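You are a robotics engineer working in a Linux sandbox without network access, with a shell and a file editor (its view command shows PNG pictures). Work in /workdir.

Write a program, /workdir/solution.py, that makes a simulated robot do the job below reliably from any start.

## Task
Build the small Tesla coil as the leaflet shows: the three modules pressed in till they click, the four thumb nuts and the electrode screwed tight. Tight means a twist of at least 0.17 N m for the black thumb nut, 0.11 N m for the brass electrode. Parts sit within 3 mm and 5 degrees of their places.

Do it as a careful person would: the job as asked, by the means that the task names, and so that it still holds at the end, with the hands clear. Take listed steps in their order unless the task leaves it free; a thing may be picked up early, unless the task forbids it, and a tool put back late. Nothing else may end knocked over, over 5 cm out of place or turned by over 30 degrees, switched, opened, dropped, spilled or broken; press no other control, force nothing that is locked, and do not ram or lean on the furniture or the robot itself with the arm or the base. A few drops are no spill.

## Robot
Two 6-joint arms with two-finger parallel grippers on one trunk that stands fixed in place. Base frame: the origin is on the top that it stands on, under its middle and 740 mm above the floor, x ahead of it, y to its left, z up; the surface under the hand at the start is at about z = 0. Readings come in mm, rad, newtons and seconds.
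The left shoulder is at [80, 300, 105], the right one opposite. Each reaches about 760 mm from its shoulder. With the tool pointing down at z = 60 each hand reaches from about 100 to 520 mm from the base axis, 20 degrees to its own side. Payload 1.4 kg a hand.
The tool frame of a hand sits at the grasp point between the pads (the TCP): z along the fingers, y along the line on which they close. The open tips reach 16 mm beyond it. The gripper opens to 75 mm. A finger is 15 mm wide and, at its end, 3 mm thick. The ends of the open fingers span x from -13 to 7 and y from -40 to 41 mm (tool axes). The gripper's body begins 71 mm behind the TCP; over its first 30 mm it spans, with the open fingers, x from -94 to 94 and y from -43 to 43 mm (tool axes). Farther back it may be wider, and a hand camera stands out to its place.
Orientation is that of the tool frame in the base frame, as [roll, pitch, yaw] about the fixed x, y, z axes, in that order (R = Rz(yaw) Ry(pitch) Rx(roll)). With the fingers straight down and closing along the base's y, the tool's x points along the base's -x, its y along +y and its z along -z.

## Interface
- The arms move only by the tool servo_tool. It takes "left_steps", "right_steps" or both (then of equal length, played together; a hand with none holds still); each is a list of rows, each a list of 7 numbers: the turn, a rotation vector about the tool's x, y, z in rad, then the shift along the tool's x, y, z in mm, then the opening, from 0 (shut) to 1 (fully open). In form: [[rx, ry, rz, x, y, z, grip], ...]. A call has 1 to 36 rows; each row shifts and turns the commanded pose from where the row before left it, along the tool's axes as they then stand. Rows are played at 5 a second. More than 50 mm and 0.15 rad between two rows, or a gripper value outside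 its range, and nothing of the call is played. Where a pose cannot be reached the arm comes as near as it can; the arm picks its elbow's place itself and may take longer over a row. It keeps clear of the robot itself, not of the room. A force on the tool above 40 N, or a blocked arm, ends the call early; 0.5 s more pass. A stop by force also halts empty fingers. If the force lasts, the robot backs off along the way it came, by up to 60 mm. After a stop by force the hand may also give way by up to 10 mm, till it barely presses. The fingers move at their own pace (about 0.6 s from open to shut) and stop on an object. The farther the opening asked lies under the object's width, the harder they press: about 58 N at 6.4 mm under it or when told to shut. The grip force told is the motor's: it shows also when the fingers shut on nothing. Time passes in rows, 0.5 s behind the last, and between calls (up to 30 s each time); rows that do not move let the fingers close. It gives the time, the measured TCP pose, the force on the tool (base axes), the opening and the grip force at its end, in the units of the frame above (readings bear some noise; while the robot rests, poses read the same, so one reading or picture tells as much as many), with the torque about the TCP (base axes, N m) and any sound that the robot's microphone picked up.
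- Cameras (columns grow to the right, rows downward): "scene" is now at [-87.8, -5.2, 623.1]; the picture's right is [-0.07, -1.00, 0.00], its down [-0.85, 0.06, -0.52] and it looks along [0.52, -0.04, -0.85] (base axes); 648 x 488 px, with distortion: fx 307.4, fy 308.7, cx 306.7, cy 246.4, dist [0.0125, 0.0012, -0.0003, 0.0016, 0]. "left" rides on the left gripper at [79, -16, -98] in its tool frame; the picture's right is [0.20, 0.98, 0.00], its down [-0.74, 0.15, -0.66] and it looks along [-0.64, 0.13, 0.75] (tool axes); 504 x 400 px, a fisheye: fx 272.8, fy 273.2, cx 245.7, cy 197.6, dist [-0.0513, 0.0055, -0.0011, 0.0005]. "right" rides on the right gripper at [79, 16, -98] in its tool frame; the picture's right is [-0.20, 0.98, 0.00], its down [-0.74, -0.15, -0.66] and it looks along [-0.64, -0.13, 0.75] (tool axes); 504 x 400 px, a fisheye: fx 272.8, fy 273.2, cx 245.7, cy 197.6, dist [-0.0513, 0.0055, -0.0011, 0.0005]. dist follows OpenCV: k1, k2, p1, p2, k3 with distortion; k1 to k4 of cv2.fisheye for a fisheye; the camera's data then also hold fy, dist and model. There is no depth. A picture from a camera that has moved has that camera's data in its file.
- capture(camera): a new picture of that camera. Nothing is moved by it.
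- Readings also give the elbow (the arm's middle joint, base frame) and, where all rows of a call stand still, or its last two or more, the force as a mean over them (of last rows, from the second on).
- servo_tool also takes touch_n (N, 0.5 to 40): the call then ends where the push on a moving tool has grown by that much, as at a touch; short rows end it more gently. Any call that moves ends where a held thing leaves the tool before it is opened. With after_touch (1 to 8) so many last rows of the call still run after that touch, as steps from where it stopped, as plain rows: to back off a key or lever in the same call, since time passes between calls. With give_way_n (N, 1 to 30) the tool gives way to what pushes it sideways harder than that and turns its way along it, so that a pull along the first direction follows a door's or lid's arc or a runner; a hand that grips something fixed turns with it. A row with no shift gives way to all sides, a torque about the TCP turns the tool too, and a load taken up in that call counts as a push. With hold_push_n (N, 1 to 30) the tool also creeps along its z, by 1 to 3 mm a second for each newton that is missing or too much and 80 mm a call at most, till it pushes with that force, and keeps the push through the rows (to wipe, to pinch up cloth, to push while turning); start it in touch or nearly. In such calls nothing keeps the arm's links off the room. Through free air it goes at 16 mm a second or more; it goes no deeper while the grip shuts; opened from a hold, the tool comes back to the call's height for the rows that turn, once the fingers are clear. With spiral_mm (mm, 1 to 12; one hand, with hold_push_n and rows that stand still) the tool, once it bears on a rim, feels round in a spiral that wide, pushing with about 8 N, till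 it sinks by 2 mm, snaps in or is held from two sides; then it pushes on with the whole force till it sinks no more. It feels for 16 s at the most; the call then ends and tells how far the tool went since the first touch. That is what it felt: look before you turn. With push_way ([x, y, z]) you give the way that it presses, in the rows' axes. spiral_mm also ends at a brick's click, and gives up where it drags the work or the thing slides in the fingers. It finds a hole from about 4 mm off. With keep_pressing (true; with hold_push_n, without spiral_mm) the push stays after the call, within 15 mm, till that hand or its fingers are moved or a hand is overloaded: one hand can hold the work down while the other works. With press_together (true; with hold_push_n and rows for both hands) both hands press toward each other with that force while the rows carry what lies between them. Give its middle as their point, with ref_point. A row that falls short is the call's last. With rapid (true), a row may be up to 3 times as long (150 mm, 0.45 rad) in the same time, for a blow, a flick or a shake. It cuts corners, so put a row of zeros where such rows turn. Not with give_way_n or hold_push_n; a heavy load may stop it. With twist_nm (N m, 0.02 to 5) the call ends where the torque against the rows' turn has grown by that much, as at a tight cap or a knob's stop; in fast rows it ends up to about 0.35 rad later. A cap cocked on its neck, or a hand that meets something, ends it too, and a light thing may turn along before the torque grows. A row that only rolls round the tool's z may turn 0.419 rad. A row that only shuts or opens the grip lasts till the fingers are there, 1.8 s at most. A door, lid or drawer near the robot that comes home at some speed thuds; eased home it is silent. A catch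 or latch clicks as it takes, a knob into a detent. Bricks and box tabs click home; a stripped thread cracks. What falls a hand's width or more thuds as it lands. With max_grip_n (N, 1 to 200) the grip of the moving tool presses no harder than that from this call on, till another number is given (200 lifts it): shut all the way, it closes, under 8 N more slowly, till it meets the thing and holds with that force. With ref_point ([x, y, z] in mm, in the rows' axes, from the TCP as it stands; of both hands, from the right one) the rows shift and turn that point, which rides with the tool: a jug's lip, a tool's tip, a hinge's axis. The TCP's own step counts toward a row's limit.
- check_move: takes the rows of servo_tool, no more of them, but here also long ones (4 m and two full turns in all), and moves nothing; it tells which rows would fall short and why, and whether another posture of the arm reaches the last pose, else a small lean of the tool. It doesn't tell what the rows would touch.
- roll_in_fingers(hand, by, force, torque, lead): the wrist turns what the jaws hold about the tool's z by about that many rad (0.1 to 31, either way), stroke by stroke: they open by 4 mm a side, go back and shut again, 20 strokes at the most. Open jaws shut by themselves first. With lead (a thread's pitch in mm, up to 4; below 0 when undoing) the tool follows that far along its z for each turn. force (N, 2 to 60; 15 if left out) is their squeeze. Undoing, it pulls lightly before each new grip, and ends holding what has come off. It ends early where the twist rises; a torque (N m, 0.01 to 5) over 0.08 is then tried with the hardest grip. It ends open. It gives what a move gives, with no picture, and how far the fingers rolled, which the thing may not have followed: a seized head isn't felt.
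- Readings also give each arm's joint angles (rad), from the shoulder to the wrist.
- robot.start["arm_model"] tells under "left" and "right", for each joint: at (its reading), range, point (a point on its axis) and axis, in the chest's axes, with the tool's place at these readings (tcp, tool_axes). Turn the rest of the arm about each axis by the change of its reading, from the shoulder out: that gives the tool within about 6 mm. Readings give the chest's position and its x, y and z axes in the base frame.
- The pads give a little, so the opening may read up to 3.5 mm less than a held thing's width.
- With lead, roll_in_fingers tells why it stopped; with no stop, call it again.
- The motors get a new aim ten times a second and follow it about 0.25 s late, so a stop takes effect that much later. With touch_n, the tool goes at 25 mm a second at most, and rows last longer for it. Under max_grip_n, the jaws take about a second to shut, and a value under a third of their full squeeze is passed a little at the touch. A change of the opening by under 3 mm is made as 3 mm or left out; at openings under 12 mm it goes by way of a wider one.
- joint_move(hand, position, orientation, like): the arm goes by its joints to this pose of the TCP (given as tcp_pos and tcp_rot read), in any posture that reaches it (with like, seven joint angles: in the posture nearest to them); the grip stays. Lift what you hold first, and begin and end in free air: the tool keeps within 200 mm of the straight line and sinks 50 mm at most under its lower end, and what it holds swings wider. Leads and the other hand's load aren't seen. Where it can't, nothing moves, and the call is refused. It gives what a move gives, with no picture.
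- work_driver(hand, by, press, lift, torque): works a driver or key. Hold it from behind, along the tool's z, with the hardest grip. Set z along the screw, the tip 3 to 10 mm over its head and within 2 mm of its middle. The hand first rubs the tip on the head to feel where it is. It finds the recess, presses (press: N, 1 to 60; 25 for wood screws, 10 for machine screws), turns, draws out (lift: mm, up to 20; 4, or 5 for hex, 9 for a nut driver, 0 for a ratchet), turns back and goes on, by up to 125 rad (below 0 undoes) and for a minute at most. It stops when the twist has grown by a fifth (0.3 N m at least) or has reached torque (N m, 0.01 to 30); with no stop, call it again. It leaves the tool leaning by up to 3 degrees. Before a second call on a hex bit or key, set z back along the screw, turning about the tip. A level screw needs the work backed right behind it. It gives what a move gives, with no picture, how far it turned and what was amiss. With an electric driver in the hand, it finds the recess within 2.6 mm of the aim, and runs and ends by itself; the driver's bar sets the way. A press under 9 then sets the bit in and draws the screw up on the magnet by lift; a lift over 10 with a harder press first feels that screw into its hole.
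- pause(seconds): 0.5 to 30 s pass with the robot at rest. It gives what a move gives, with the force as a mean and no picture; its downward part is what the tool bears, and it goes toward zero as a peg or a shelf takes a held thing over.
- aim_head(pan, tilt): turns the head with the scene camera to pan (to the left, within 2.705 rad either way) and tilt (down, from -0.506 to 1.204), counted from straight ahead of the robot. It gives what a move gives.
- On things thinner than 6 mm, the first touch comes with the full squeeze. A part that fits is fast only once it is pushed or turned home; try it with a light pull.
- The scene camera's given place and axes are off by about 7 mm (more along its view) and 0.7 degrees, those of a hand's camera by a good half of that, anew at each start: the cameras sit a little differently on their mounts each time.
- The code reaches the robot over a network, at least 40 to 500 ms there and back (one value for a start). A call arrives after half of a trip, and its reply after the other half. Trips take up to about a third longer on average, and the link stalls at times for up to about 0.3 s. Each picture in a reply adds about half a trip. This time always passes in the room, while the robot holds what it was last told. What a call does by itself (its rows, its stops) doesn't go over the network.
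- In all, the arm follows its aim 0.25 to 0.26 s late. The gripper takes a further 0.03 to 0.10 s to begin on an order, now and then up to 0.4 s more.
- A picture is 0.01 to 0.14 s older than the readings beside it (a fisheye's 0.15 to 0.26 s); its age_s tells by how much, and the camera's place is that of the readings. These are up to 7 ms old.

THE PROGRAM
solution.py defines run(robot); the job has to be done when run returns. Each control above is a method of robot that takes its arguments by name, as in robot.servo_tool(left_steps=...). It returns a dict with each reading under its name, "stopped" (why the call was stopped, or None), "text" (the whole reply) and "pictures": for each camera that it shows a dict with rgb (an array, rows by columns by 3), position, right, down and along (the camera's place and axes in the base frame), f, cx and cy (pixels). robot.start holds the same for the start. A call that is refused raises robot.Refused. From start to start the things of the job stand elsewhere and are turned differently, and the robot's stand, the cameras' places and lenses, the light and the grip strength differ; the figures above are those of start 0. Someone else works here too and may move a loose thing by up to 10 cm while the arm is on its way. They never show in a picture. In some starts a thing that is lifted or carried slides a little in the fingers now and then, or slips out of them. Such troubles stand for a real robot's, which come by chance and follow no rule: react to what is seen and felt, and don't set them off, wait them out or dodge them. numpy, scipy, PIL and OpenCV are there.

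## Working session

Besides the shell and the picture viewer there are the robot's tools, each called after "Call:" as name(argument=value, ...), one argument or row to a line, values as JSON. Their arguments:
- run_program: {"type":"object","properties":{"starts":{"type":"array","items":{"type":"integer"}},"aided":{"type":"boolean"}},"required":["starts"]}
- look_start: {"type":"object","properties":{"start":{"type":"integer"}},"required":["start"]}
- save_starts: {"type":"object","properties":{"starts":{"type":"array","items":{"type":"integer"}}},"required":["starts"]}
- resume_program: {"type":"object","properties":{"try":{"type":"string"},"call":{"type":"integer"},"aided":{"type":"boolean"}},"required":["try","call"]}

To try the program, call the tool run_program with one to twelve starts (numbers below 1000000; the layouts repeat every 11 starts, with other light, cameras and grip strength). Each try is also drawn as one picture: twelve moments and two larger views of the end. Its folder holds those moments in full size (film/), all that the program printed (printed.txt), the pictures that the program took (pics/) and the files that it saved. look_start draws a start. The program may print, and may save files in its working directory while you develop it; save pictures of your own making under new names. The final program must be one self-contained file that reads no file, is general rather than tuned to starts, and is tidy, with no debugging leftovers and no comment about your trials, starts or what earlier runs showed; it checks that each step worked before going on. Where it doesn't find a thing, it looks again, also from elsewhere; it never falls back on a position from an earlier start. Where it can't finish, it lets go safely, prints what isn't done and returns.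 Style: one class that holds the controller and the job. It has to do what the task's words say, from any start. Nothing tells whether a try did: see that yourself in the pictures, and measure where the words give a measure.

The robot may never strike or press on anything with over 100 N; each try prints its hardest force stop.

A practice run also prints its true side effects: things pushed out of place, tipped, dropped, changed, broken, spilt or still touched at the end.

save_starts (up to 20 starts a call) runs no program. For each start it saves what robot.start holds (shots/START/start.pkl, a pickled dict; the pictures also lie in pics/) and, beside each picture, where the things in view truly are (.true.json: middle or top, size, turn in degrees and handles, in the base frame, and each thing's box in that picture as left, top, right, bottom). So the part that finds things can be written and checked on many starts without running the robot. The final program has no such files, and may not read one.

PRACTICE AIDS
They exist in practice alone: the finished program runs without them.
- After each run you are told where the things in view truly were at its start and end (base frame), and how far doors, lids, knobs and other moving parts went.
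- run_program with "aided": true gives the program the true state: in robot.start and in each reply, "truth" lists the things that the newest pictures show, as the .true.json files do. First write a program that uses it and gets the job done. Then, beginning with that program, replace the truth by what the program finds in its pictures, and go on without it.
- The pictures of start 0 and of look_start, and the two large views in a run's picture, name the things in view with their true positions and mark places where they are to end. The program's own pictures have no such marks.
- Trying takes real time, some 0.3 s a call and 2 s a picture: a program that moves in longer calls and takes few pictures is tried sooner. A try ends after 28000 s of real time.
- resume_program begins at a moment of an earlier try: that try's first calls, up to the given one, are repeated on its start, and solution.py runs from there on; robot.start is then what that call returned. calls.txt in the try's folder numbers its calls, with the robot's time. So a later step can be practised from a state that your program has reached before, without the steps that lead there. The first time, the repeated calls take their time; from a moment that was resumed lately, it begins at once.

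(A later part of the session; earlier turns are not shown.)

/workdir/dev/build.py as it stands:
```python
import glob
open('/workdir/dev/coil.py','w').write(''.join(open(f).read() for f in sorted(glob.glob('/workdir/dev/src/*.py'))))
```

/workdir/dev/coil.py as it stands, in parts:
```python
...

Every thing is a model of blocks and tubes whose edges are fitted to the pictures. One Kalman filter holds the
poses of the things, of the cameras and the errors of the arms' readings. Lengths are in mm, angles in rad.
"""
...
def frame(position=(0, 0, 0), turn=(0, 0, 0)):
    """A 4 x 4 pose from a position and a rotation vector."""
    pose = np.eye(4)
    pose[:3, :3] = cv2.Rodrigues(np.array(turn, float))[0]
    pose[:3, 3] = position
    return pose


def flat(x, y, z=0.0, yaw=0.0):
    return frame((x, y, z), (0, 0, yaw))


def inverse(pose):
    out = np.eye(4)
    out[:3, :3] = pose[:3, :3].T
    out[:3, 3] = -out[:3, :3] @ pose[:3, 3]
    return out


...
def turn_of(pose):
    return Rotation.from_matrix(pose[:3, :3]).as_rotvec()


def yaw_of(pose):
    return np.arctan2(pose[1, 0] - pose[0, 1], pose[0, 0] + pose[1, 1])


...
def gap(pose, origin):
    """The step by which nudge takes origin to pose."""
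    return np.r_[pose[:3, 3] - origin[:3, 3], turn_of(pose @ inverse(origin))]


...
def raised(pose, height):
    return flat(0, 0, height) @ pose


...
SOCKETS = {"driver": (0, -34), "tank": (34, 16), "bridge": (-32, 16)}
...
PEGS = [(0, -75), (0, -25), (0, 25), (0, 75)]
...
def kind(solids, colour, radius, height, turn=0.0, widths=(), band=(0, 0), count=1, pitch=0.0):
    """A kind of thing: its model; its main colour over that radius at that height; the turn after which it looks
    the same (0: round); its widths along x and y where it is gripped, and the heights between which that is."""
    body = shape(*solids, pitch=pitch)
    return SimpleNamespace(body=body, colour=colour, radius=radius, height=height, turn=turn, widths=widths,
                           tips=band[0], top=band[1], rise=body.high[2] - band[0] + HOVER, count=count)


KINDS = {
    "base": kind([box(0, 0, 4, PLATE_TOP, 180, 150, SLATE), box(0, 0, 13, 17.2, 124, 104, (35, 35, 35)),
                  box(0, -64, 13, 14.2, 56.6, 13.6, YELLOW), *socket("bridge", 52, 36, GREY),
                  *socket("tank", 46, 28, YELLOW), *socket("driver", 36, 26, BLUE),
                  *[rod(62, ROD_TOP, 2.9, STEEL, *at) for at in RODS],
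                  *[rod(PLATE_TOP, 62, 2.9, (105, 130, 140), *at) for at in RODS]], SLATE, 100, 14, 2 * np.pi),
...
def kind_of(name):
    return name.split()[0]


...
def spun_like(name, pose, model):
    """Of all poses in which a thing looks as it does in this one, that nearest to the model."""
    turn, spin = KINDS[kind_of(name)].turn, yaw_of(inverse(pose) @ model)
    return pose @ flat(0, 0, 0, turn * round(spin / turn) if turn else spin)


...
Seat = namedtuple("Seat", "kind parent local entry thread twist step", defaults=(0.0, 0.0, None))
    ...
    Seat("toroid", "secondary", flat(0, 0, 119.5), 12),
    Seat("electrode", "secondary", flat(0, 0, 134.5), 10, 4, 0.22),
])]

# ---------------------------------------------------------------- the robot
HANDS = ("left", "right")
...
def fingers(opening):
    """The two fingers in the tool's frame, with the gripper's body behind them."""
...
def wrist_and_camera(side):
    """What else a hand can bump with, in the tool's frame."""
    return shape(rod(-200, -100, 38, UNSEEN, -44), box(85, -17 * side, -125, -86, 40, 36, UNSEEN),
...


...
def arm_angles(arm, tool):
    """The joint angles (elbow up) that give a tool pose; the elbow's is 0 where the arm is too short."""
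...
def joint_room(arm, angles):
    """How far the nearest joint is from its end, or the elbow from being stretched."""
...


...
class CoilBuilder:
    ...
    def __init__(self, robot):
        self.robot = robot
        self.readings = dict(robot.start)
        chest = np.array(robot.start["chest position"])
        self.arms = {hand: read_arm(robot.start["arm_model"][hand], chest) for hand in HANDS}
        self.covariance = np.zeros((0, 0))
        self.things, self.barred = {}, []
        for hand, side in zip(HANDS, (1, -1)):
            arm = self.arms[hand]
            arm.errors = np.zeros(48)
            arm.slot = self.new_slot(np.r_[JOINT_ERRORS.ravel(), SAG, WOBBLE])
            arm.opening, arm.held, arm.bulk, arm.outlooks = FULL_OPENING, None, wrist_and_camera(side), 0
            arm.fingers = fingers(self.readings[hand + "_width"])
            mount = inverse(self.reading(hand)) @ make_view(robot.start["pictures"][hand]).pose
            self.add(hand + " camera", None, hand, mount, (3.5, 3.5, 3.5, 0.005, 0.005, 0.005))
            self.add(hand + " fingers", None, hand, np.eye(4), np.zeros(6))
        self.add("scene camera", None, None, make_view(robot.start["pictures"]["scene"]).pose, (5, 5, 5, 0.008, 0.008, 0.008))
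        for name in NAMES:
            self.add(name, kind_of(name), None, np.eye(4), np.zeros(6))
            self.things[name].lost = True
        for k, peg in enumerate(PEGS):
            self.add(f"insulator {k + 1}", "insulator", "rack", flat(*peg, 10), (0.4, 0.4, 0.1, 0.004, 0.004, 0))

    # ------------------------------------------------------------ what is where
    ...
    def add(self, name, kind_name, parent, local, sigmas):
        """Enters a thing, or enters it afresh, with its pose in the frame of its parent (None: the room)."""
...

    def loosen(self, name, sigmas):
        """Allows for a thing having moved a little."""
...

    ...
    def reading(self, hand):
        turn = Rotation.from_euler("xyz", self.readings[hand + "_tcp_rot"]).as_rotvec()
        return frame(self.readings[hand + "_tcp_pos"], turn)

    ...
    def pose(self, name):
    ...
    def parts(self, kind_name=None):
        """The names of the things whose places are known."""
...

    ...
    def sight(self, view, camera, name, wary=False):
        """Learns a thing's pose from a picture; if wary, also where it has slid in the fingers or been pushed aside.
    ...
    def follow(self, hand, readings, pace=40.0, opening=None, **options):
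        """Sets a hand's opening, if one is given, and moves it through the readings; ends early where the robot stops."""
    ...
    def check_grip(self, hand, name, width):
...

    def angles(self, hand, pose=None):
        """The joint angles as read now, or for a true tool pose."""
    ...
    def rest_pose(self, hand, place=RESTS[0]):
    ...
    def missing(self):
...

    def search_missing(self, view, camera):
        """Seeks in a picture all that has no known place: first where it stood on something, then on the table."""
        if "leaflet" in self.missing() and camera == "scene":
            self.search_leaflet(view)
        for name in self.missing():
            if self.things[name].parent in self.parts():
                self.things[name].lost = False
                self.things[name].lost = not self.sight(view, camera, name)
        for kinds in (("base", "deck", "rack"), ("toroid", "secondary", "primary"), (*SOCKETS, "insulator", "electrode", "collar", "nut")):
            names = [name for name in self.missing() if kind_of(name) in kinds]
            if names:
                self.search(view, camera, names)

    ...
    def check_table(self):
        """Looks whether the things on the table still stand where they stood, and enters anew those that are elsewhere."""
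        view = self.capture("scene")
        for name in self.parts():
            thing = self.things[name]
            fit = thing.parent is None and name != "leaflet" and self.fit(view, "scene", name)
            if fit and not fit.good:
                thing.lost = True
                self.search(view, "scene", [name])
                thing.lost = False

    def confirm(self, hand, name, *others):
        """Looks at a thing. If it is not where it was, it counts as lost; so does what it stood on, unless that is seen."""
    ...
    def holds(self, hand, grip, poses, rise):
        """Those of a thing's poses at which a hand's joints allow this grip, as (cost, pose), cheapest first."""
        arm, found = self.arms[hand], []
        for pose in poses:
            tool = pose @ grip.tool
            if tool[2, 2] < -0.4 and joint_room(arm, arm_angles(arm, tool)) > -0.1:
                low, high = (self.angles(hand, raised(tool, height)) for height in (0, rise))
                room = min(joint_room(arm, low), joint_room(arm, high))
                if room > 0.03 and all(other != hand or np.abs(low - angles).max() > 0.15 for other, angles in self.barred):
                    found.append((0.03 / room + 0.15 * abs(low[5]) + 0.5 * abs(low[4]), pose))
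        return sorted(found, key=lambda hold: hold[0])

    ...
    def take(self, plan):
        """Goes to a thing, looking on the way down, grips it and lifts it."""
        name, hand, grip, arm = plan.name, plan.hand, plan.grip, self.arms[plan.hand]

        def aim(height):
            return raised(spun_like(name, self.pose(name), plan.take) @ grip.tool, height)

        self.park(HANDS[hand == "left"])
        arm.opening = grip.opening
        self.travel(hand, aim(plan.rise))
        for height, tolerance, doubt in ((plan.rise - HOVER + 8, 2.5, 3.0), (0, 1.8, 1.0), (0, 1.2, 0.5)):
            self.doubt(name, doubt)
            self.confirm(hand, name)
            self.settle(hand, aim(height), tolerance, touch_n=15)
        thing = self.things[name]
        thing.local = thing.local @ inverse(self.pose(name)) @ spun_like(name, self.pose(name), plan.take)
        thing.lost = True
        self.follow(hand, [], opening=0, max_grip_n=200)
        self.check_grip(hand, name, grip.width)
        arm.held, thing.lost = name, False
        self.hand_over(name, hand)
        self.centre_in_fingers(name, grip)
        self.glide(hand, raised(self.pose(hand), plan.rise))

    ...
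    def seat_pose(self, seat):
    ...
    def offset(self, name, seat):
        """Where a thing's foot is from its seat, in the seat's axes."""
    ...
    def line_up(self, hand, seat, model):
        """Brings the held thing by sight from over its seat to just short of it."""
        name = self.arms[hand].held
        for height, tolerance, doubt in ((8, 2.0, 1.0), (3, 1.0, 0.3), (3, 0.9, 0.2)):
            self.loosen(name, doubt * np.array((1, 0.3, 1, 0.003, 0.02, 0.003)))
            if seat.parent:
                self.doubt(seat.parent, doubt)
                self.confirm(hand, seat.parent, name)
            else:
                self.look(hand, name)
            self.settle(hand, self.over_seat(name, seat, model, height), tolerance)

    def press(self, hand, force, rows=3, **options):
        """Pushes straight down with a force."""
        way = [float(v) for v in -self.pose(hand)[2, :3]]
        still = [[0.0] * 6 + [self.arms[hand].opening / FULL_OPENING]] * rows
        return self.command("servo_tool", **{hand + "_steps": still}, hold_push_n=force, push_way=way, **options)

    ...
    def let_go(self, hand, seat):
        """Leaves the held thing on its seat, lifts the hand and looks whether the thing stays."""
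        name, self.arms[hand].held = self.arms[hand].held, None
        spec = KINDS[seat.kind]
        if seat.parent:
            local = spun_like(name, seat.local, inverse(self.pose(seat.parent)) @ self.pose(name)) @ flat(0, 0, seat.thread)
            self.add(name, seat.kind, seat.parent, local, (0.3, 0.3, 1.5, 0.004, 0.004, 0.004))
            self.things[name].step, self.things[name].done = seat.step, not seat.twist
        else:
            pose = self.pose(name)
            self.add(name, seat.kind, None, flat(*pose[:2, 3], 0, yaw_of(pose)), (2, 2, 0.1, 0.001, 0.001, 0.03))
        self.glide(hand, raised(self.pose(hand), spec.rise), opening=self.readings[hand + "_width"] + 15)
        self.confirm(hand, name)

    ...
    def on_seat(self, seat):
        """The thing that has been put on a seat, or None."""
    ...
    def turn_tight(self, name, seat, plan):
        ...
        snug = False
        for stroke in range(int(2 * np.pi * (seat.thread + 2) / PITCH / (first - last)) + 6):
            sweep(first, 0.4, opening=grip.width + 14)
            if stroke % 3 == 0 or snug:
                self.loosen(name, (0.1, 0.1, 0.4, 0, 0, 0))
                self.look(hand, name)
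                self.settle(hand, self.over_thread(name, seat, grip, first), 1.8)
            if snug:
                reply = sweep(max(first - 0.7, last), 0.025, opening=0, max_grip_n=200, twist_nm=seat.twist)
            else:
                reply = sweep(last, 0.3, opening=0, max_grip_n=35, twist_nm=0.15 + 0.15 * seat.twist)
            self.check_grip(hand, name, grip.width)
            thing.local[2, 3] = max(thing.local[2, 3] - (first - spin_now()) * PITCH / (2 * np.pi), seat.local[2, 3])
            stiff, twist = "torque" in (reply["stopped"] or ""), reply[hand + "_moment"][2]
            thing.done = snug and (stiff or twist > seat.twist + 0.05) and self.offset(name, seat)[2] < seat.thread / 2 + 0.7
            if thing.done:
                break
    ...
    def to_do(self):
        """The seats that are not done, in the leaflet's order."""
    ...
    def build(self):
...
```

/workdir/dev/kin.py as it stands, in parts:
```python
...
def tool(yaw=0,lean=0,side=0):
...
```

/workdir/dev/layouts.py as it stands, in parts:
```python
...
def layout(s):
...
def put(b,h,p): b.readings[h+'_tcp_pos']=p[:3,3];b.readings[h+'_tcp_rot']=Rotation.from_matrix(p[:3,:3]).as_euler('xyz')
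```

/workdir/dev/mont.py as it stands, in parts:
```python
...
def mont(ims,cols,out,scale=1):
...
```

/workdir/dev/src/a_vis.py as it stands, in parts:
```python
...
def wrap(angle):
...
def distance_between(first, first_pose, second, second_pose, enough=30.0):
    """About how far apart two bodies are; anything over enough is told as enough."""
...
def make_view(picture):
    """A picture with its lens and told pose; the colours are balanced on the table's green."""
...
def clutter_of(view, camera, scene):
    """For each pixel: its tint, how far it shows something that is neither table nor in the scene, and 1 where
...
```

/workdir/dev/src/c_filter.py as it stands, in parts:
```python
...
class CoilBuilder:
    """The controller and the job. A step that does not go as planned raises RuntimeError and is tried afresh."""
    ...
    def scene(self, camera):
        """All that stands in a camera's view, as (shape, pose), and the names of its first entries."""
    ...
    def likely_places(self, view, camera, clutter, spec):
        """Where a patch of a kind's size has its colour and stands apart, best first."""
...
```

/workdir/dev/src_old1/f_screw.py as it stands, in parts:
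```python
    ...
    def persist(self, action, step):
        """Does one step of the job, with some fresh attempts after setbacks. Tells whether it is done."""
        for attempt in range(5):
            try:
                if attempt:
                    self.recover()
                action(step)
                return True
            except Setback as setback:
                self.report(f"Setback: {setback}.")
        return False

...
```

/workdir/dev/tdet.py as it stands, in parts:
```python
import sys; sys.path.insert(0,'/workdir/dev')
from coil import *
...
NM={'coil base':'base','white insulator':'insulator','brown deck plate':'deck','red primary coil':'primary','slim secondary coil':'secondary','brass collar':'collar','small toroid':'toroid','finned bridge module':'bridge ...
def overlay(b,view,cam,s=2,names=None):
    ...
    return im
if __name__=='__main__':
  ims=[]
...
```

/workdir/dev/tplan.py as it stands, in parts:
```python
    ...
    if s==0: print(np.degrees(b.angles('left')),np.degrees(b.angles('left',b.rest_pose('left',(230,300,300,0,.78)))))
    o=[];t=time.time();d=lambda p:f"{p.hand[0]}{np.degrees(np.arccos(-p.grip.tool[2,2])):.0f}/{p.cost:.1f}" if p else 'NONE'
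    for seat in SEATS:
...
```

```bash
cd /workdir; cat > dev/ed.py <<'E'
def sub(path,old,new):
    s=open(path).read(); assert s.count(old)==1,(path,old[:60],s.count(old)); open(path,'w').write(s.replace(old,new))
def between(path,a,b,new):
    s=open(path).read(); i=s.index(a); j=s.index(b,i) if b else len(s); open(path,'w').write(s[:i]+new+s[j:])
A,B,C,D,E,F=[f'/workdir/dev/src/{n}.py' for n in 'a_vis b_parts c_filter d_motion e_job f_screw'.split()]
E
python3 - <<'X'
import sys; sys.path.insert(0,'dev')
from ed import *
sub(E,'''        thing.lost = True
        self.follow(hand, [], opening=0, max_grip_n=200)
        self.check_grip(hand, name, grip.width)
        arm.held, thing.lost = name, False
''','''        self.follow(hand, [], opening=0, max_grip_n=200)
        thing.lost = self.readings[hand + "_width"] < grip.width / 2
        self.check_grip(hand, name, grip.width)
        arm.held = name
''')
sub(E,'''        for name in self.missing():
            if self.things[name].parent in self.parts():
                self.things[name].lost = False
                self.things[name].lost = not self.sight(view, camera, name)
''','''        for seat in self.to_do()[:1] + STORE:
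            name = next((name for name in self.missing() if kind_of(name) == seat.kind), None)
            if name and seat.parent in self.parts():
                self.search_seat(view, camera, name, seat)
''')
sub(E,'''    def search_missing(self, view, camera):
        """Seeks in a picture all that has no known place: first where it stood on something, then on the table."""''','''    def enter(self, name, seat, spin=0.0):
        """Enters a thing as resting on a seat."""
        self.add(name, seat.kind, seat.parent, seat.local @ flat(0, 0, seat.thread, spin), (0.3, 0.3, 1.5, 0.004, 0.004, 0.004))
        self.things[name].step, self.things[name].done = seat.step, not seat.twist

    def search_seat(self, view, camera, name, seat):
        """Looks whether a lost thing rests on a seat. A module that has not clicked there counts as loose."""
        if all(np.linalg.norm(self.offset(other, seat)) > 9 for other in self.parts(seat.kind)):
            before = self.things[name]
            self.enter(name, seat._replace(step=before.step) if seat.kind in SOCKETS else seat)
            self.loosen(name, (0, 0, seat.thread, 0, 0, 0))
            fit = self.fit(view, camera, name)
            if not (fit and fit.good and fit.match > 0.33):
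                self.things[name] = before

    def search_missing(self, view, camera):
        """Seeks in a picture all that has no known place: on the seat that is next, on the rack and on the table."""''')
sub(E,'''            local = spun_like(name, seat.local, inverse(self.pose(seat.parent)) @ self.pose(name)) @ flat(0, 0, seat.thread)
            self.add(name, seat.kind, seat.parent, local, (0.3, 0.3, 1.5, 0.004, 0.004, 0.004))
            self.things[name].step, self.things[name].done = seat.step, not seat.twist
''','''            self.enter(name, seat, yaw_of(spun_like(name, np.eye(4), inverse(self.seat_pose(seat)) @ self.pose(name))))
''')
sub(E,'''        spec = KINDS[seat.kind]
        if seat.parent:''','''        if seat.parent:''')
sub(E,"spec.rise), opening","KINDS[seat.kind].rise), opening")
sub(B,"10, 4, 0.22),\n])]","10, 4, 0.22),\n])]\nSTORE = [Seat(\"insulator\", \"rack\", flat(*peg, 10), 12) for peg in PEGS]")
sub(C,'''        for k, peg in enumerate(PEGS):
            self.add(f"insulator {k + 1}", "insulator", "rack", flat(*peg, 10), (0.4, 0.4, 0.1, 0.004, 0.004, 0))
''','''        for k, seat in enumerate(STORE):
            self.add(f"insulator {k + 1}", seat.kind, seat.parent, seat.local, (0.4, 0.4, 0.1, 0.004, 0.004, 0))
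''')
X
python3 dev/build.py
cat > dev/dev.py <<'E'
"""Development wrapper: logging, overlays, checkpoints."""
import sys,os,pickle,time,copy,traceback
sys.path.insert(0,'/workdir/dev')
import coil
from coil import *
from tdet import overlay,NM
np.set_printoptions(precision=1,suppress=True,linewidth=200)
def f(v,d=1): return '['+' '.join(f'{x:.{d}f}' for x in v)+']'
def g6(s): return f(s[:3])+f(np.degrees(s[3:]))
class Cap(BaseException): pass
class Spy:
    calls,minutes=1100,62
    def __init__(s,robot,n=0): s.r=robot;s.n=n;s.start=robot.start;s.Refused=robot.Refused;s.pic=None;s.truth=None;s.t0=time.time()
    def __getattr__(s,k):
        fn=getattr(s.r,k)
        def call(**a):
            if s.n>s.calls or time.time()-s.t0>60*s.minutes: raise Cap('cap')
            s.n+=1;r=fn(**a)
            if k=='capture': s.pic=r['pictures'][a['camera']];s.truth=r.get('truth')
            return r
        return call
class Dev(CoilBuilder):
    most_setbacks=7
    def log(s,*a):
        with open('log.txt','a') as o: print(f'#{s.robot.n} t{s.readings["time_s"]:.0f}',*a,file=o)
    def command(s,control,**a):
        hs=[h for h in HANDS if h+'_steps' in a or a.get('hand')==h];before={h:s.reading(h) for h in hs}
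        try: return super().command(control,**a)
        finally:
          r=s.robot.last if hasattr(type(s.robot),'last') else s.readings
          for h in hs:
            want=before[h]
            for row in a.get(h+'_steps',[]): want=want@frame(row[3:6],row[:3])
            opts={k:v for k,v in a.items() if 'steps' not in k and k not in('push_way','hand')}
            odd=[k for k in r if not k.startswith(('left_','right_')) and k not in('text','pictures','truth','time_s','chest position','chest axes','head pan, tilt','arm_model')]
            extra={k[-22:]:(r[k][:110] if isinstance(r[k],str) else r[k]) for k in odd if not k.startswith('stopped in') and 'joints allow' not in k and r[k] is not None}
            s.log(control[:5],h[0],len(a.get(h+'_steps',[])),opts or '','d',g6(gap(s.reading(h),before[h])),'miss',f(gap(s.reading(h),want)[:3]),'F',f(r[h+'_force'],0),'M',f(r[h+'_moment'],2),'w',r[h+'_width'],'g',r[h+'_grasp_force'],extra or '')
          s.readings={k:v for k,v in s.readings.items() if k not in odd}
    def capture(s,camera):
        v=super().capture(camera);s.cur=(v,camera);s.sights=[];s.before=s.state()
        return v
    def state(s):
        d={k:v for k,v in s.__dict__.items() if k not in('robot','cur','before','sights')}
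        d['readings']={k:v for k,v in d['readings'].items() if k not in('pictures','text','truth')}
        d['arms']={h:SimpleNamespace(**{k:v for k,v in a.__dict__.items() if k not in('slope','key','pose','fingers','bulk')}) for h,a in d['arms'].items()}
        return pickle.dumps(d)
    def fit(s,view,camera,name,*a):
        t=super().fit(view,camera,name,*a)
        if t is not None: s.sights.append(f"{name[:3]}{name[-1] if name[-1].isdigit() else ''}{'~W' if a else ''}{'' if t.good else '!NO'} m{t.match:.2f} n{t.count:.0f} s{t.strain:.1f} {f(t.step[:3])}{f(np.degrees(t.step[3:])) if len(s.sights)<4 else ''}")
        return t
    def keep(s,names=()):
        v,cam=s.cur;os.makedirs('looks',exist_ok=True)
        pickle.dump(dict(state=s.before,pic=s.robot.pic,cam=cam,names=names,after=s.state(),truth=s.robot.truth),open(f'looks/{s.robot.n:04d}.pkl','wb'))
        s.log('LOOK',cam,*names,':',' | '.join(s.sights))
    def study(s,view,camera,*names):
        r=super().study(view,camera,*names);s.keep(names);return r
    def check_table(s):
        super().check_table();s.sights=[x for x in s.sights if 'NO' in x];s.keep()
    def search_missing(s,view,camera):
        m=s.missing();r=super().search_missing(view,camera)
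        if m: s.sights=[];s.keep();s.log('SEARCH missing',s.missing(),'found',[(n,f(s.pose(n)[:3,3],0)) for n in m if n not in s.missing()] if len(m)<5 else '')
    def plan(s,*a,**k):
        t=time.time();p=super().plan(*a,**k)
        s.log('PLAN',a[0],p and (p.hand,f'{p.cost:.1f}','lean',round(np.degrees(np.arccos(-p.grip.tool[2,2]))),'w',p.grip.width,f(np.degrees(s.angles(p.hand,p.take@p.grip.tool)),0),f(np.degrees(s.angles(p.hand,p.put@p.grip.tool)),0)),f'{time.time()-t:.1f}s');return p
    def report(s,text):
        s.log(text);print(f'#{s.robot.n}',text)
        if text.startswith('Setback'):
            s.most_setbacks-=1
            if s.most_setbacks<0: raise Cap('setbacks')
    def lower(s,hand,seat):
        n=s.arms[hand].held;o=f(s.offset(n,seat));r=super().lower(hand,seat);s.log('LOWER',n,o,'->',f(s.offset(n,seat)),'tilt',f(np.degrees(turn_of(inverse(s.seat_pose(seat))@spun_like(n,s.pose(n),s.seat_pose(seat))))),r);return r
    def plan_strokes(s,*a):
        p=super().plan_strokes(*a);s.log('STROKES',a[0],p.hand,'lean',round(np.degrees(np.arccos(-p.grip.tool[2,2]))),f(np.degrees(p.spins[[0,-1]]),0));return p
    def done(s,what,seat):
        n=s.on_seat(seat);tr=''
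        if n and s.robot.truth: tr=sorted(truth(s,kind_of(n)),key=lambda t:np.linalg.norm(t[0][:2]-s.pose(n)[:2,3]))[:1]
        s.checkpoint(f"{what} {seat.step} {n} {f(s.offset(n,seat))} real {(time.time()-s.robot.t0)/60:.1f}min {tr}")
    def fill(s,seat): super().fill(seat);s.done('fill',seat)
    def screw(s,seat): super().screw(seat);s.done('screw',seat)
    def checkpoint(s,tag):
        open(f'ck_{s.robot.n}.pkl','wb').write(s.state());s.log('=====',tag)
    def go(s,fn=None):
        try: (fn or s.build)()
        except Cap as c: print('CAP',c);s.log('CAP',c)
        print(f'calls {s.robot.n} sim {s.readings["time_s"]:.0f}s real {(time.time()-s.robot.t0)/60:.1f}min')
def restore(data,robot=None):
    b=Dev.__new__(Dev);b.__dict__.update(pickle.loads(data));b.robot=robot;b.sights=[];b.most_setbacks=7
    b.__dict__.setdefault('barred',[]);filled=b.__dict__.pop('filled',{})
    for t in b.things.values(): t.__dict__.setdefault('step',None);t.__dict__.setdefault('done',False)
    for k,n in filled.items(): b.things[n].step=k;b.things[n].done=True
    for h,side in zip(HANDS,(1,-1)): b.arms[h].bulk=wrist_and_camera(side);b.arms[h].fingers=fingers(round(b.readings[h+'_width'],1));b.arms[h].__dict__.setdefault('outlooks',0)
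    return b
def begin(robot,resume=None):
    if resume is None: return Dev(Spy(robot))
    ck=f'/workdir/runs/{resume[0]}/ck_{resume[1]}.pkl'
    b=restore(open(ck,'rb').read() if os.path.exists(ck) else pickle.load(open(f'/workdir/runs/{resume[0]}/looks/{resume[1]:04d}.pkl','rb'))['after'],Spy(robot,resume[1]))
    b.readings.update({k:v for k,v in robot.start.items() if k.startswith(('left_','right_','time'))});return b

def truth(b,kind):
    return [(t['centre'],t.get('yaw'),{k:v for k,v in t.items() if k not in('name','centre','yaw','size','box')}) for t in b.robot.truth or [] if NM.get(t['name'])==kind]
def tail(n=30,w=260):
    print(''.join(l[:w].rstrip()+'\n' for l in open('log.txt').readlines()[-n:]))
E
cat > dev/mock.py <<'E'
"""Flow test on the true layouts with an ideal robot and no pictures."""
import sys; sys.path.insert(0,'/workdir/dev')
from layouts import *
class Refused(Exception): pass
class Mock(CoilBuilder):
    def capture(s,c): s.n+=1;s.t+=1.3;s.pics+=1
    def study(s,v,c,*names): return {n:True for n in names}
    def check_table(s): s.capture(0)
    def search_missing(s,v,c): pass
    def raise_hands(s): pass
    def place(s,h,seat,m): s.seat=seat;s.out.append(seat.kind[:3]+h[0].upper()+('' if seat.parent else '*'));super().place(h,seat,m)
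    def take(s,p): s.w=p.grip.width;super().take(p)
    def steady(s,h,n): w=s.w;s.w=37.5;super().steady(h,n);s.w=w
    def turn_tight(s,n,seat,p): s.w=p.grip.width;s.cur=(n,seat);s.out.append(f'{p.hand[0]}{np.degrees(p.spins[0]-p.spins[-1]):.0f}');super().turn_tight(n,seat,p)
    def report(s,t): s.out.append('\n   '+t)
    def servo(s,**a):
        s.n+=1;r={'stopped':None}
        for h in HANDS:
            rows=a.get(h+'_steps')
            if not rows: continue
            assert len(rows)<=36
            p=s.reading(h);k=3 if a.get('rapid') else 1;s.t+=0.9+0.2*len(rows)
            for row in rows:
                assert np.linalg.norm(row[3:6])<=50*k and np.linalg.norm(row[:3])<=0.15*k,row
                p=p@frame(row[3:6],row[:3])
                if joint_room(s.arms[h],arm_angles(s.arms[h],p))<-0.01: s.out.append('!LIM')
            if 'hold_push_n' in a:
                p=raised(p,-(s.offset(s.arms[h].held,s.seat)[2]-s.seat.thread));r['heard']='snap'
            if 'twist_nm' in a and s.offset(*s.cur)[2]<=0.01: r['stopped']='torque'
            r[h+'_tcp_pos']=p[:3,3];r[h+'_tcp_rot']=Rotation.from_matrix(p[:3,:3]).as_euler('xyz');r[h+'_moment']=[0,0,0]
            r[h+'_width']=rows[-1][6]*75 or (s.readings[h+'_width'] if s.arms[h].held else s.w-1.5)
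        return r
def mock(k):
    b=layout(k);b.__class__=Mock;b.n=b.t=b.pics=0;b.out=[];b.robot=SimpleNamespace(servo_tool=b.servo,Refused=Refused);return b
if __name__=='__main__':
  for k in eval(sys.argv[1]):
    b=mock(k);t=time.time();b.build();print(k,f'calls {b.n} pics {b.pics} sim {b.t:.0f} cpu {time.time()-t:.0f}',' '.join(b.out),flush=True)
E
(OMP_NUM_THREADS=1 timeout 550 python3 dev/mock.py "range(0,11,2)" > /tmp/m0 2>&1 &  OMP_NUM_THREADS=1 timeout 550 python3 dev/mock.py "range(1,11,2)" > /tmp/m1 2>&1; wait); cut -c1-400 /tmp/m0 /tmp/m1
```

```text
0 calls 342 pics 150 sim 1005 cpu 9 driL tanL briL 
   Setback: the insulator is not to be seen. 
   Setback: the insulator is not to be seen. 
   Setback: the insulator is not to be seen. 
   Setback: the insulator is not to be seen. 
   Setback: the insulator is not to be seen. 
   Setback: the insulator is not to be seen. 
   Setback: the insulator is not to be seen. 
   Not done: insulator not in place, insulator not in place, insulator not in place, insulator not in place, deck not in place, nut not in place, nut not in place, nut not in place, nut not in place, primary not in place, secondary not in place, collar not in place, toroid not in place, electrode not in place.
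2 calls 341 pics 150 sim 987 cpu 8 driL tanL briL 
   Setback: the insulator is not to be seen. !LIM !LIM !LIM !LIM !LIM !LIM 
   Setback: the insulator is not to be seen. 
   Setback: the insulator is not to be seen. 
   Setback: the insulator is not to be seen. 
   Setback: the insulator is not to be seen. 
   Setback: the insulator is not to be seen. 
   Setback: the insulator is not to be seen. 
   Not done: insulator not in place, insulator not in place, insulator not in place, insulator not in place, deck not in place, nut not in place, nut not in place, nut not in place, nut not in place, primary not in place, secondary not in place, collar not in place, toroid not in place, electrode not in place.
4 calls 342 pics 150 sim 996 cpu 11 driR tanR briR 
   Setback: the insulator is not to be seen. 
   Setback: the insulator is not to be seen. 
   Setback: the insulator is not to be seen. 
   Setback: the insulator is not to be seen. 
   Setback: the insulator is not to be seen. 
   Setback: the insulator is not to be seen. 
   Setback: the insulator is not to be seen. 
   Not done: insulator not in place, insulator not in place, insulator not in place, insulator not in place, deck not in place, nut not in place, nut not in place, nut not in place, nut not in place, primary not in place, secondary not in place, collar not in place, toroid not in place, electrode not in place.
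6 calls 342 pics 150 sim 993 cpu 9 driR tanR briR 
   Setback: the insulator is not to be seen. 
   Setback: the insulator is not to be seen. 
   Setback: the insulator is not to be seen. 
   Setback: the insulator is not to be seen. 
   Setback: the insulator is not to be seen. 
   Setback: the insulator is not to be seen. 
   Setback: the insulator is not to be seen. 
   Not done: insulator not in place, insulator not in place, insulator not in place, insulator not in place, deck not in place, nut not in place, nut not in place, nut not in place, nut not in place, primary not in place, secondary not in place, collar not in place, toroid not in place, electrode not in place.
8 calls 341 pics 150 sim 984 cpu 9 driR tanR briR 
   Setback: the insulator is not to be seen. 
   Setback: the insulator is not to be seen. 
   Setback: the insulator is not to be seen. 
   Setback: the insulator is not to be seen. 
   Setback: the insulator is not to be seen. 
   Setback: the insulator is not to be seen. 
   Setback: the insulator is not to be seen. 
   Not done: insulator not in place, insulator not in place, insulator not in place, insulator not in place, deck not in place, nut not in place, nut not in place, nut not in place, nut not in place, primary not in place, secondary not in place, collar not in place, toroid not in place, electrode not in place.
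10 calls 386 pics 168 sim 1109 cpu 11 driL tanL briL 
   Setback: the left hand has no free way. briL* briL 
   Setback: the insulator is not to be seen. !LIM !LIM 
   Setback: the insulator is not to be seen. 
   Setback: the insulator is not to be seen. 
   Setback: the insulator is not to be seen. 
   Setback: the insulator is not to be seen. 
   Setback: the insulator is not to be seen. 
   Setback: the insulator is not to be seen. 
   Not done: insulator not in place, insulator not in place, insulator not in place, insulator not in place, deck not in place, nut not in place, nut not in place, nut not in place, nut not in place, primary not in place, secondary not in place, collar not in place, toroid not in place, electrode not in place.
1 calls 341 pics 150 sim 984 cpu 9 driR tanR briR 
   Setback: the insulator is not to be seen. 
   Setback: the insulator is not to be seen. 
   Setback: the insulator is not to be seen. 
   Setback: the insulator is not to be seen. 
   Setback: the insulator is not to be seen. 
   Setback: the insulator is not to be seen. 
   Setback: the insulator is not to be seen. 
   Not done: insulator not in place, insulator not in place, insulator not in place, insulator not in place, deck not in place, nut not in place, nut not in place, nut not in place, nut not in place, primary not in place, secondary not in place, collar not in place, toroid not in place, electrode not in place.
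3 calls 342 pics 150 sim 994 cpu 9 driR tanR briR 
   Setback: the insulator is not to be seen. 
   Setback: the insulator is not to be seen. 
   Setback: the insulator is not to be seen. 
   Setback: the insulator is not to be seen. 
   Setback: the insulator is not to be seen. 
   Setback: the insulator is not to be seen. 
   Setback: the insulator is not to be seen. 
   Not done: insulator not in place, insulator not in place, insulator not in place, insulator not in place, deck not in place, nut not in place, nut not in place, nut not in place, nut not in place, primary not in place, secondary not in place, collar not in place, toroid not in place, electrode not in place.
5 calls 341 pics 150 sim 986 cpu 7 driR tanR briR 
   Setback: the insulator is not to be seen. 
   Setback: the insulator is not to be seen. 
   Setback: the insulator is not to be seen. 
   Setback: the insulator is not to be seen. 
   Setback: the insulator is not to be seen. 
   Setback: the insulator is not to be seen. 
   Setback: the insulator is not to be seen. 
   Not done: insulator not in place, insulator not in place, insulator not in place, insulator not in place, deck not in place, nut not in place, nut not in place, nut not in place, nut not in place, primary not in place, secondary not in place, collar not in place, toroid not in place, electrode not in place.
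7 calls 387 pics 168 sim 1117 cpu 9 driL tanL briL 
   Setback: the left hand has no free way. briL* briL 
   Setback: the insulator is not to be seen. 
   Setback: the insulator is not to be seen. 
   Setback: the insulator is not to be seen. 
   Setback: the insulator is not to be seen. 
   Setback: the insulator is not to be seen. 
   Setback: the insulator is not to be seen. 
   Setback: the insulator is not to be seen. 
   Not done: insulator not in place, insulator not in place, insulator not in place, insulator not in place, deck not in place, nut not in place, nut not in place, nut not in place, nut not in place, primary not in place, secondary not in place, collar not in place, toroid not in place, electrode not in place.
9 calls 341 pics 150 sim 986 cpu 6 driL tanL briL 
   Setback: the insulator is not to be seen. 
   Setback: the insulator is not to be seen. 
   Setback: the insulator is not to be seen. 
   Setback: the insulator is not to be seen. 
   Setback: the insulator is not to be seen. 
   Setback: the insulator is not to be seen. 
   Setback: the insulator is not to be seen. 
   Not done: insulator not in place, insulator not in place, insulator not in place, insulator not in place, deck not in place, nut not in place, nut not in place, nut not in place, nut not in place, primary not in place, secondary not in place, collar not in place, toroid not in place, electrode not in place.
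```

```bash
cd /workdir; python3 - <<'E'
import sys; sys.path.insert(0,'dev')
from layouts import *
for k in range(11): print(k,layout(k).missing())
D=pickle.load(open('/workdir/runs/004_start0/log.pkl','rb'));print([(t['name'],t['centre'],t['yaw']) for t in D['shots'][0]['r']['truth'] if 'ins' in t['name'] or 'leaf' in t['name']])
E
cat dev/why.py | head -40
```

```text
0 ['leaflet', 'rack', 'electrode', 'nut 4']
1 ['leaflet', 'rack', 'electrode']
2 ['leaflet', 'rack', 'electrode', 'nut 4']
3 ['leaflet', 'rack', 'electrode']
4 ['leaflet', 'rack', 'electrode', 'nut 4']
5 ['leaflet', 'rack', 'electrode', 'nut 4']
6 ['leaflet', 'rack', 'electrode', 'nut 4']
7 ['leaflet', 'rack', 'electrode', 'nut 4']
8 ['leaflet', 'rack', 'electrode']
9 ['leaflet', 'rack', 'electrode', 'nut 4']
10 ['leaflet', 'rack', 'electrode', 'nut 4']
[('white insulator', [261.0, 266.0, 34.0], -89.0), ('white insulator', [311.0, 266.0, 34.0], -89.0), ('white insulator', [361.0, 267.0, 34.0], -89.0), ('white insulator', [411.0, 267.0, 34.0], -89.0)]
from dev import *
def why(b,n,pose=None,rise=None,hands=HANDS,top=8):
    spec=KINDS[b.things[n].kind];pose=b.pose(n) if pose is None else pose;rise=rise or spec.body.high[2]-spec.tips+HOVER;R=[]
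    print(n,pose[:3,3],np.degrees(yaw_of(pose)))
    for h in hands:
      arm=b.arms[h]
      for g in grips(b.things[n].kind):
        for c,p in b.holds(h,g,pose,np.zeros(1) if spec.turn else np.arange(0,6.28,np.pi/12),rise):
            worst=(99,)
            for z in (0,rise/2,rise):
                a=b.angles(h,raised(p@g.tool,z));t=raised(p@g.tool,z);col,up,fo,wr=b.arm_bodies(h,a)
                mv={'fingers':(fingers(round(g.width+16)),t),'bulk':(arm.bulk,t)}
                ob={k:(b.body(k),b.pose(k)) for k in b.parts() if k!=n};ob.update(col=col,up=up,mast=(MAST,np.eye(4)))
                worst=min([worst]+[(round(distance_between(*m,*o),1),km,ko,round(z)) for km,m in mv.items() for ko,o in ob.items()])
            R.append((worst,h,round(np.degrees(np.arccos(-g.tool[2,2]))),g.width,f(np.degrees(a),0)))
    for r in sorted(R,reverse=True)[:top]: print('  ',*r)
def offline(s):
    D=pickle.load(open(f'runs/004_start{s}/log.pkl','rb'));L=D['shots'];b=CoilBuilder(SimpleNamespace(start=D['start']))
    for q in (L[1],L[0],L[3],L[2]):
        b.readings.update(q['r']);b.search_missing(make_view(q['pic']),'scene')
        if not b.missing(): break
    for h in HANDS:
        p=b.rest_pose(h);b.readings[h+'_tcp_pos']=p[:3,3];b.readings[h+'_tcp_rot']=Rotation.from_matrix(p[:3,:3]).as_euler('xyz')
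    return b
```

```bash
cd /workdir; cat > dev/layouts.py <<'E'
"""Builders with the layouts entered (found by the scene search in run 004)."""
from dev import *
def find(s):
    D=pickle.load(open(f'/workdir/runs/004_start{s}/log.pkl','rb'));L=D['shots'];b=CoilBuilder(SimpleNamespace(start=D['start']))
    T={(NM[t['name']],*t['centre'][:2]):t['yaw'] for x in L for t in x['r']['truth']};t0=time.time();o=[]
    for q in (L[1],L[2],L[3]):
        b.readings.update(q['r']);b.search_missing(make_view(q['pic']),'scene');o.append(b.missing())
        if not b.missing(): break
    for n in b.parts():
        k=kind_of(n);p=b.pose(n);c=[(np.hypot(x-p[0,3],y-p[1,3]),np.degrees(wrap(np.radians(yw)-yaw_of(p)))) for (kk,x,y),yw in T.items() if kk==k]
        if not c: o.append(f'{n}{f(p[:2,3],0)}')
        elif min(c)[0]>16 or KINDS[k].turn and abs((min(c)[1]+90)%180-90)>4: o.append(f'{n}!{f(min(c),0)}{f(p[:2,3],0)}')
    print(s,f'{time.time()-t0:.0f}s',*o,flush=True)
    pickle.dump((D['start']|{'pictures':{k:v for k,v in D['start']['pictures'].items()}},{n:b.pose(n) for n in b.parts() if b.things[n].parent is None}),open(f'/workdir/dev/lay{s}.pkl','wb'))
def layout(s):
    start,P=pickle.load(open(f'/workdir/dev/lay{s}.pkl','rb'));b=CoilBuilder(SimpleNamespace(start=start))
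    for n,p in P.items(): b.add(n,kind_of(n),None,p,np.zeros(6))
    for h in HANDS: put(b,h,b.rest_pose(h))
    return b
def put(b,h,p): b.readings[h+'_tcp_pos']=p[:3,3];b.readings[h+'_tcp_rot']=Rotation.from_matrix(p[:3,:3]).as_euler('xyz')
if __name__=='__main__':
    for s in eval(sys.argv[1]): find(s)
E
cat > dev/par.sh <<'E'
#!/bin/bash
# par.sh script N : runs script on even and odd starts in parallel
export OMP_NUM_THREADS=1 OPENBLAS_NUM_THREADS=1
cd /workdir; timeout 560 python3 $1 "range(0,$2,2)" > /tmp/m0 2>&1 & timeout 560 python3 $1 "range(1,$2,2)" > /tmp/m1 2>&1; wait; cut -c1-${3:-400} /tmp/m0 /tmp/m1
E
bash dev/par.sh dev/layouts.py 12
```

```text
0 11s [] leaflet[594 32] rack[334 282] tank![16 0][253 197] bridge![21 -3][132 205] electrode[339 -308] nut 1![107 -88][187 370] nut 2![17 -88][287 354] nut 4![17 -69][409 386]
2 11s ['collar'] ['collar'] ['collar'] leaflet[564 112] rack[290 149] electrode[382 -433] nut 1![91 -88][280 217]
4 10s ['primary', 'collar'] ['primary', 'collar'] ['primary', 'collar'] leaflet[573 -80] rack[260 71] driver![11 -5][411 -132] electrode[385 -512] nut 1![181 -96][93 88]
6 10s [] leaflet[544 -21] rack[303 60] tank![6 5][292 -45] driver![3 -14][332 -13] electrode[395 -445] nut 2![92 -85][175 166]
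8 11s [] leaflet[595 -107] rack[331 59] electrode[349 -537]
10 11s ['collar'] ['collar'] ['collar'] leaflet[558 131] rack[274 173] electrode[409 -397] nut 1![86 -127][98 165]
1 11s ['primary'] ['primary'] ['primary'] leaflet[581 11] rack[336 47] tank![4 -7][264 -41] electrode[398 -491]
3 11s ['primary'] [] leaflet[528 -61] rack[211 52] electrode[348 -526]
5 10s [] leaflet[519 142] rack[241 179] bridge![3 -12][124 46] electrode[343 -462] nut 1![64 -88][167 256]
7 10s [] leaflet[570 336] rack[269 374] electrode[362 -184] nut 1![72 -51][186 435]
9 10s [] leaflet[553 81] rack[289 265] tank![2 15][412 122] electrode[365 -286] nut 1![159 -79][120 242]
11 12s [] leaflet[597 14] rack[336 266] tank![2 -6][257 183] electrode[342 -322] nut 1![100 -88][190 352]
```

```bash
cd /workdir; cat > dev/tsearch.py <<'E'
from dev import *
from mont import mont
class B(CoilBuilder):
    def candidates(b,view,cam,clutter,k):
        r=super().candidates(view,cam,clutter,k)
        if k in b.watch:
            sc,kn=b.scene(cam)
            print('  ',k,'places',[f(p,0) for p in b.likely_places(view,cam,clutter,KINDS[k])],[(round(s,2),f(p[:2,3],0),min((round(distance_between(KINDS[k].body,p,*o)),i if i>=len(kn) else kn[i]) for i,o in [*enumerate(sc)][2:3]+[*enumerate(sc)][len(kn):] if 1) if 0 else min(round(distance_between(KINDS[k].body,p,*o)) for o in sc)) for s,_,p in r])
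        return r
ims=[]
for s,k in eval(sys.argv[1]):
    D=pickle.load(open(f'/workdir/runs/004_start{s}/log.pkl','rb'));L=D['shots'];b=B(SimpleNamespace(start=D['start']));b.watch=[k]
    T={(NM[t['name']],*t['centre'][:2]):t['yaw'] for x in L for t in x['r']['truth']};print(s,[t for t in T if t[0]==k])
    q=L[1];b.readings.update(q['r']);v=make_view(q['pic']);b.search_missing(v,'scene');ims.append(overlay(b,v,'scene')[260:760,200:1100])
mont(ims[:4],2,'v/a.png')
E
python3 dev/tsearch.py "[(1,'primary'),(4,'primary'),(2,'collar'),(10,'collar'),(4,'collar'),(3,'primary')]"
```

```text
1 [('primary', 304.0, -563.0)]
   primary places [] []
4 [('primary', 289.0, -544.0)]
   primary places ['[416 -212]', '[448 -224]'] [(np.float64(0.12), '[430 -215]', 18), (np.float64(0.12), '[430 -213]', 18)]
2 [('collar', 158.0, -424.0)]
   collar places ['[384 -436]', '[396 -444]', '[216 64]', '[208 88]', '[376 -424]'] [(np.float64(0.48), '[390 -438]', 30), (np.float64(0.48), '[389 -438]', 30), (np.float64(0.18), '[231 68]', 20), (np.float64(0.16), '[215 90]', 19), (np.float64(0.48), '[390 -438]', 30)]
10 [('collar', 160.0, -423.0)]
   collar places ['[416 -404]', '[240 76]', '[404 -396]', '[240 100]', '[260 104]'] [(np.float64(0.43), '[417 -406]', 30), (np.float64(0.18), '[245 76]', 30), (np.float64(0.43), '[417 -406]', 30), (np.float64(0.17), '[246 103]', 30), (np.float64(0.16), '[263 104]', 30)]
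4 [('collar', 213.0, -517.0)]
   collar places ['[392 -520]', '[264 -8]', '[264 16]', '[212 -520]', '[384 -508]'] [(np.float64(0.45), '[393 -522]', 30), (np.float64(0.18), '[272 -9]', 30), (np.float64(0.18), '[266 14]', 25), (np.float64(0.44), '[394 -522]', 30)]
3 [('primary', 272.0, -572.0)]
   primary places [] []
```

View /workdir/v/a.png

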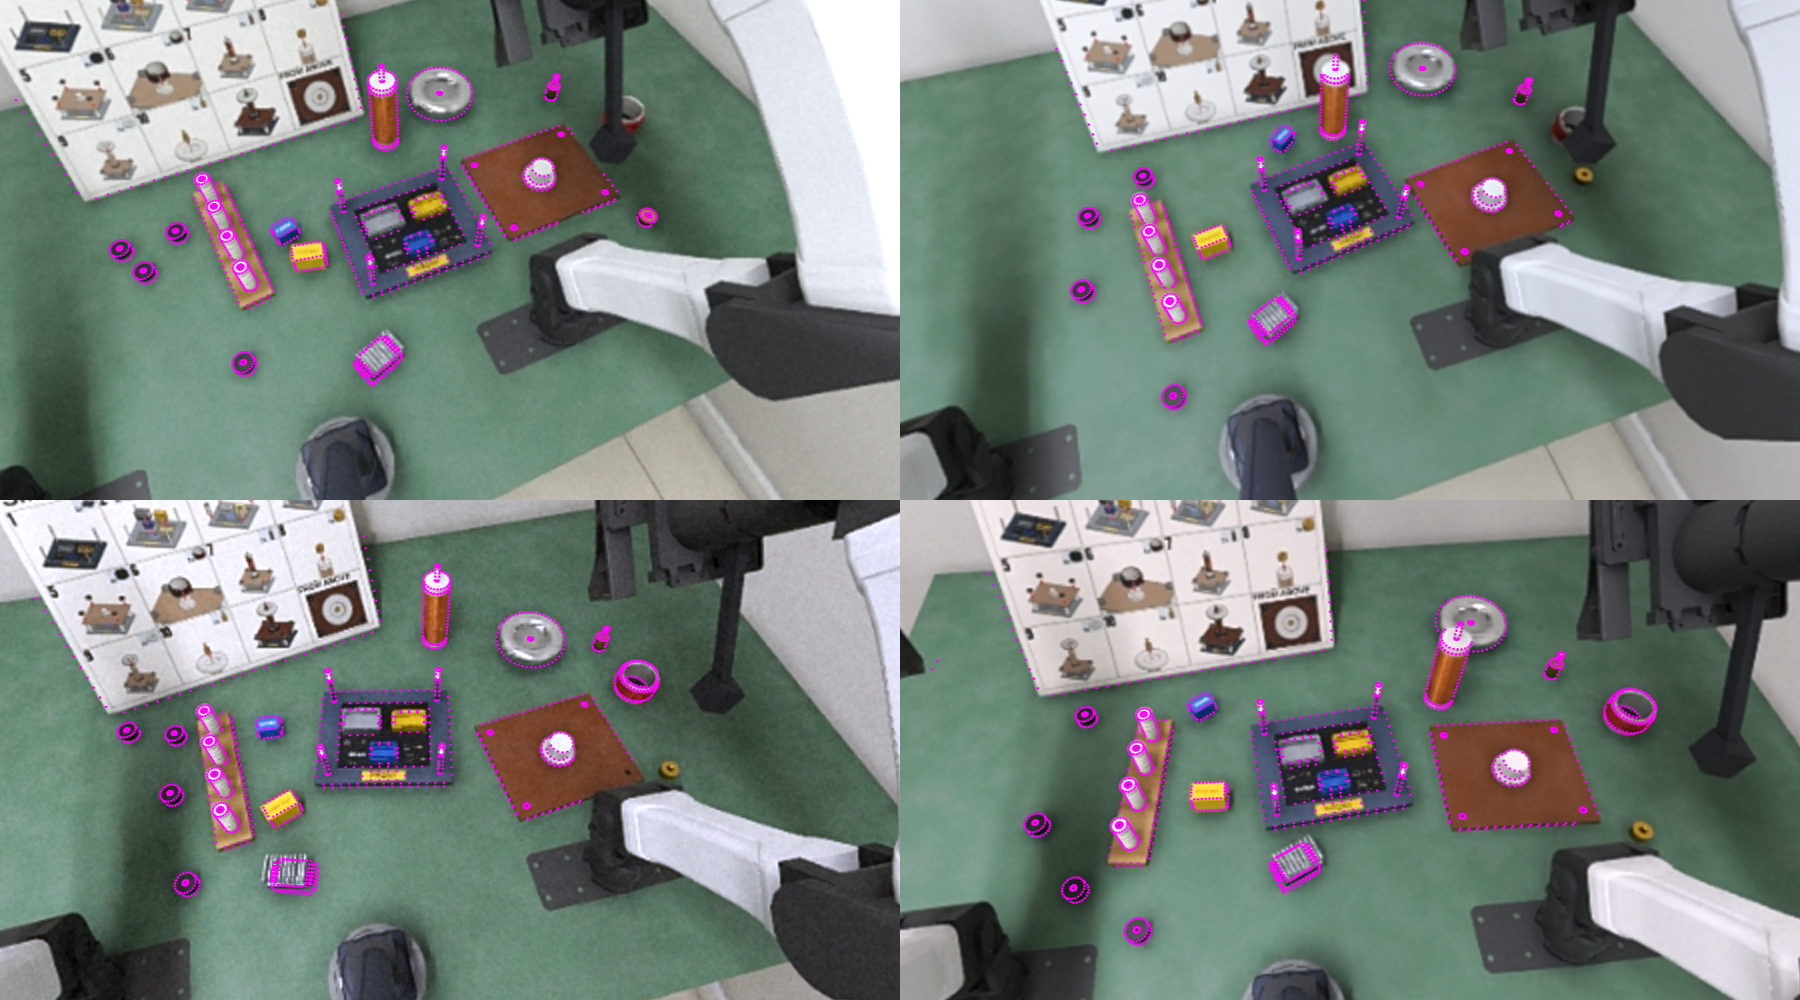

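```bash
cd /workdir; cat > dev/trest.py <<'E'
from layouts import *
from mont import mont
ims=[]
s=4
D=pickle.load(open(f'/workdir/runs/004_start{s}/log.pkl','rb'));L=D['shots'];b=CoilBuilder(SimpleNamespace(start=D['start']))
for q in L[:4]:
    b.readings.update(q['r']);v=make_view(q['pic']);c=clutter_of(v,b.pose('scene camera'),b.scene('scene')[0])
    im=np.clip(v.rgb,0,255)[...,::-1].copy();im[c[...,4]==0]*=(1,0.6,1);ims.append(cv2.resize(im.astype(np.uint8),None,fx=1.3,fy=1.3));print(b.reading('right')[:3,3])
mont(ims,2,'v/a.png')
for k in range(11):
    b=layout(k);print(k,' '.join(f'{n[:3]}{f(b.pose(n)[:2,3],0)}' for n in b.parts() if b.things[n].parent is None))
E
python3 dev/trest.py
```

```text
[ 284.  -299.6  241.2]
[ 226.4 -299.9  299. ]
[ 169.5 -172.4  299.5]
[ 211.7 -416.8  238.2]
0 lea[594 32] bas[227 41] dec[242 -177] rac[334 282] tor[394 -220] sec[374 -97] pri[279 -374] tan[253 197] dri[398 197] bri[132 205] ele[339 -308] col[194 -357] nut[187 370] nut[287 354] nut[187 255] nut[409 386]
1 lea[581 11] bas[256 -178] dec[261 -386] rac[336 47] tor[465 -323] sec[420 -212] tan[264 -41] dri[317 -24] bri[101 -71] ele[398 -491] col[141 -487] nut[165 74] nut[334 161] nut[378 111] nut[381 184]
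2 lea[564 112] bas[298 -71] dec[218 -295] rac[290 149] tor[413 -329] sec[462 -188] pri[295 -447] tan[219 77] dri[348 81] bri[129 73] ele[382 -433] nut[280 217] nut[155 200] nut[394 275] nut[372 211]
3 lea[528 -61] bas[316 -175] dec[233 -389] rac[211 52] tor[514 -377] sec[401 -326] pri[280 -575] tan[196 -18] dri[303 -35] bri[129 -102] ele[348 -526] col[138 -541] nut[209 157] nut[321 138] nut[345 52] nut[382 161]
4 lea[573 -80] bas[285 -164] dec[230 -377] rac[260 71] tor[483 -386] sec[418 -212] tan[270 4] dri[411 -132] bri[142 -43] ele[385 -512] nut[93 88] nut[257 174] nut[365 156] nut[409 75]
5 lea[519 142] bas[271 -76] dec[219 -294] rac[241 179] tor[515 -222] sec[417 -159] pri[414 -354] tan[301 79] dri[248 93] bri[124 46] ele[343 -462] col[339 -364] nut[167 256] nut[227 293] nut[305 267] nut[378 269]
6 lea[544 -21] bas[274 -194] dec[234 -401] rac[303 60] tor[502 -383] sec[388 -201] pri[388 -530] tan[292 -45] dri[332 -13] bri[213 -64] ele[395 -445] col[189 -550] nut[132 81] nut[175 166] nut[263 194] nut[329 130]
7 lea[570 336] bas[275 129] dec[207 -93] rac[269 374] tor[439 -69] sec[472 76] pri[405 -256] tan[234 310] dri[417 146] bri[153 248] ele[362 -184] col[297 -222] nut[186 435] nut[268 444] nut[351 446] nut[413 423]
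8 lea[595 -107] bas[247 -165] dec[206 -376] rac[331 59] tor[488 -430] sec[407 -226] pri[341 -469] tan[170 -21] dri[278 -21] bri[125 -110] ele[349 -537] col[130 -503] nut[101 145] nut[178 46] nut[295 188] nut[325 133]
9 lea[553 81] bas[232 31] dec[243 -191] rac[289 265] tor[460 -245] sec[409 -88] pri[305 -365] tan[412 122] dri[312 193] bri[206 170] ele[365 -286] col[128 -241] nut[120 242] nut[261 329] nut[319 336] nut[305 398]
10 lea[558 131] bas[284 -61] dec[254 -291] rac[274 173] tor[507 -302] sec[381 -227] pri[323 -470] tan[247 88] dri[387 100] bri[148 -8] ele[409 -397] nut[98 165] nut[150 238] nut[235 295] nut[390 257]
```

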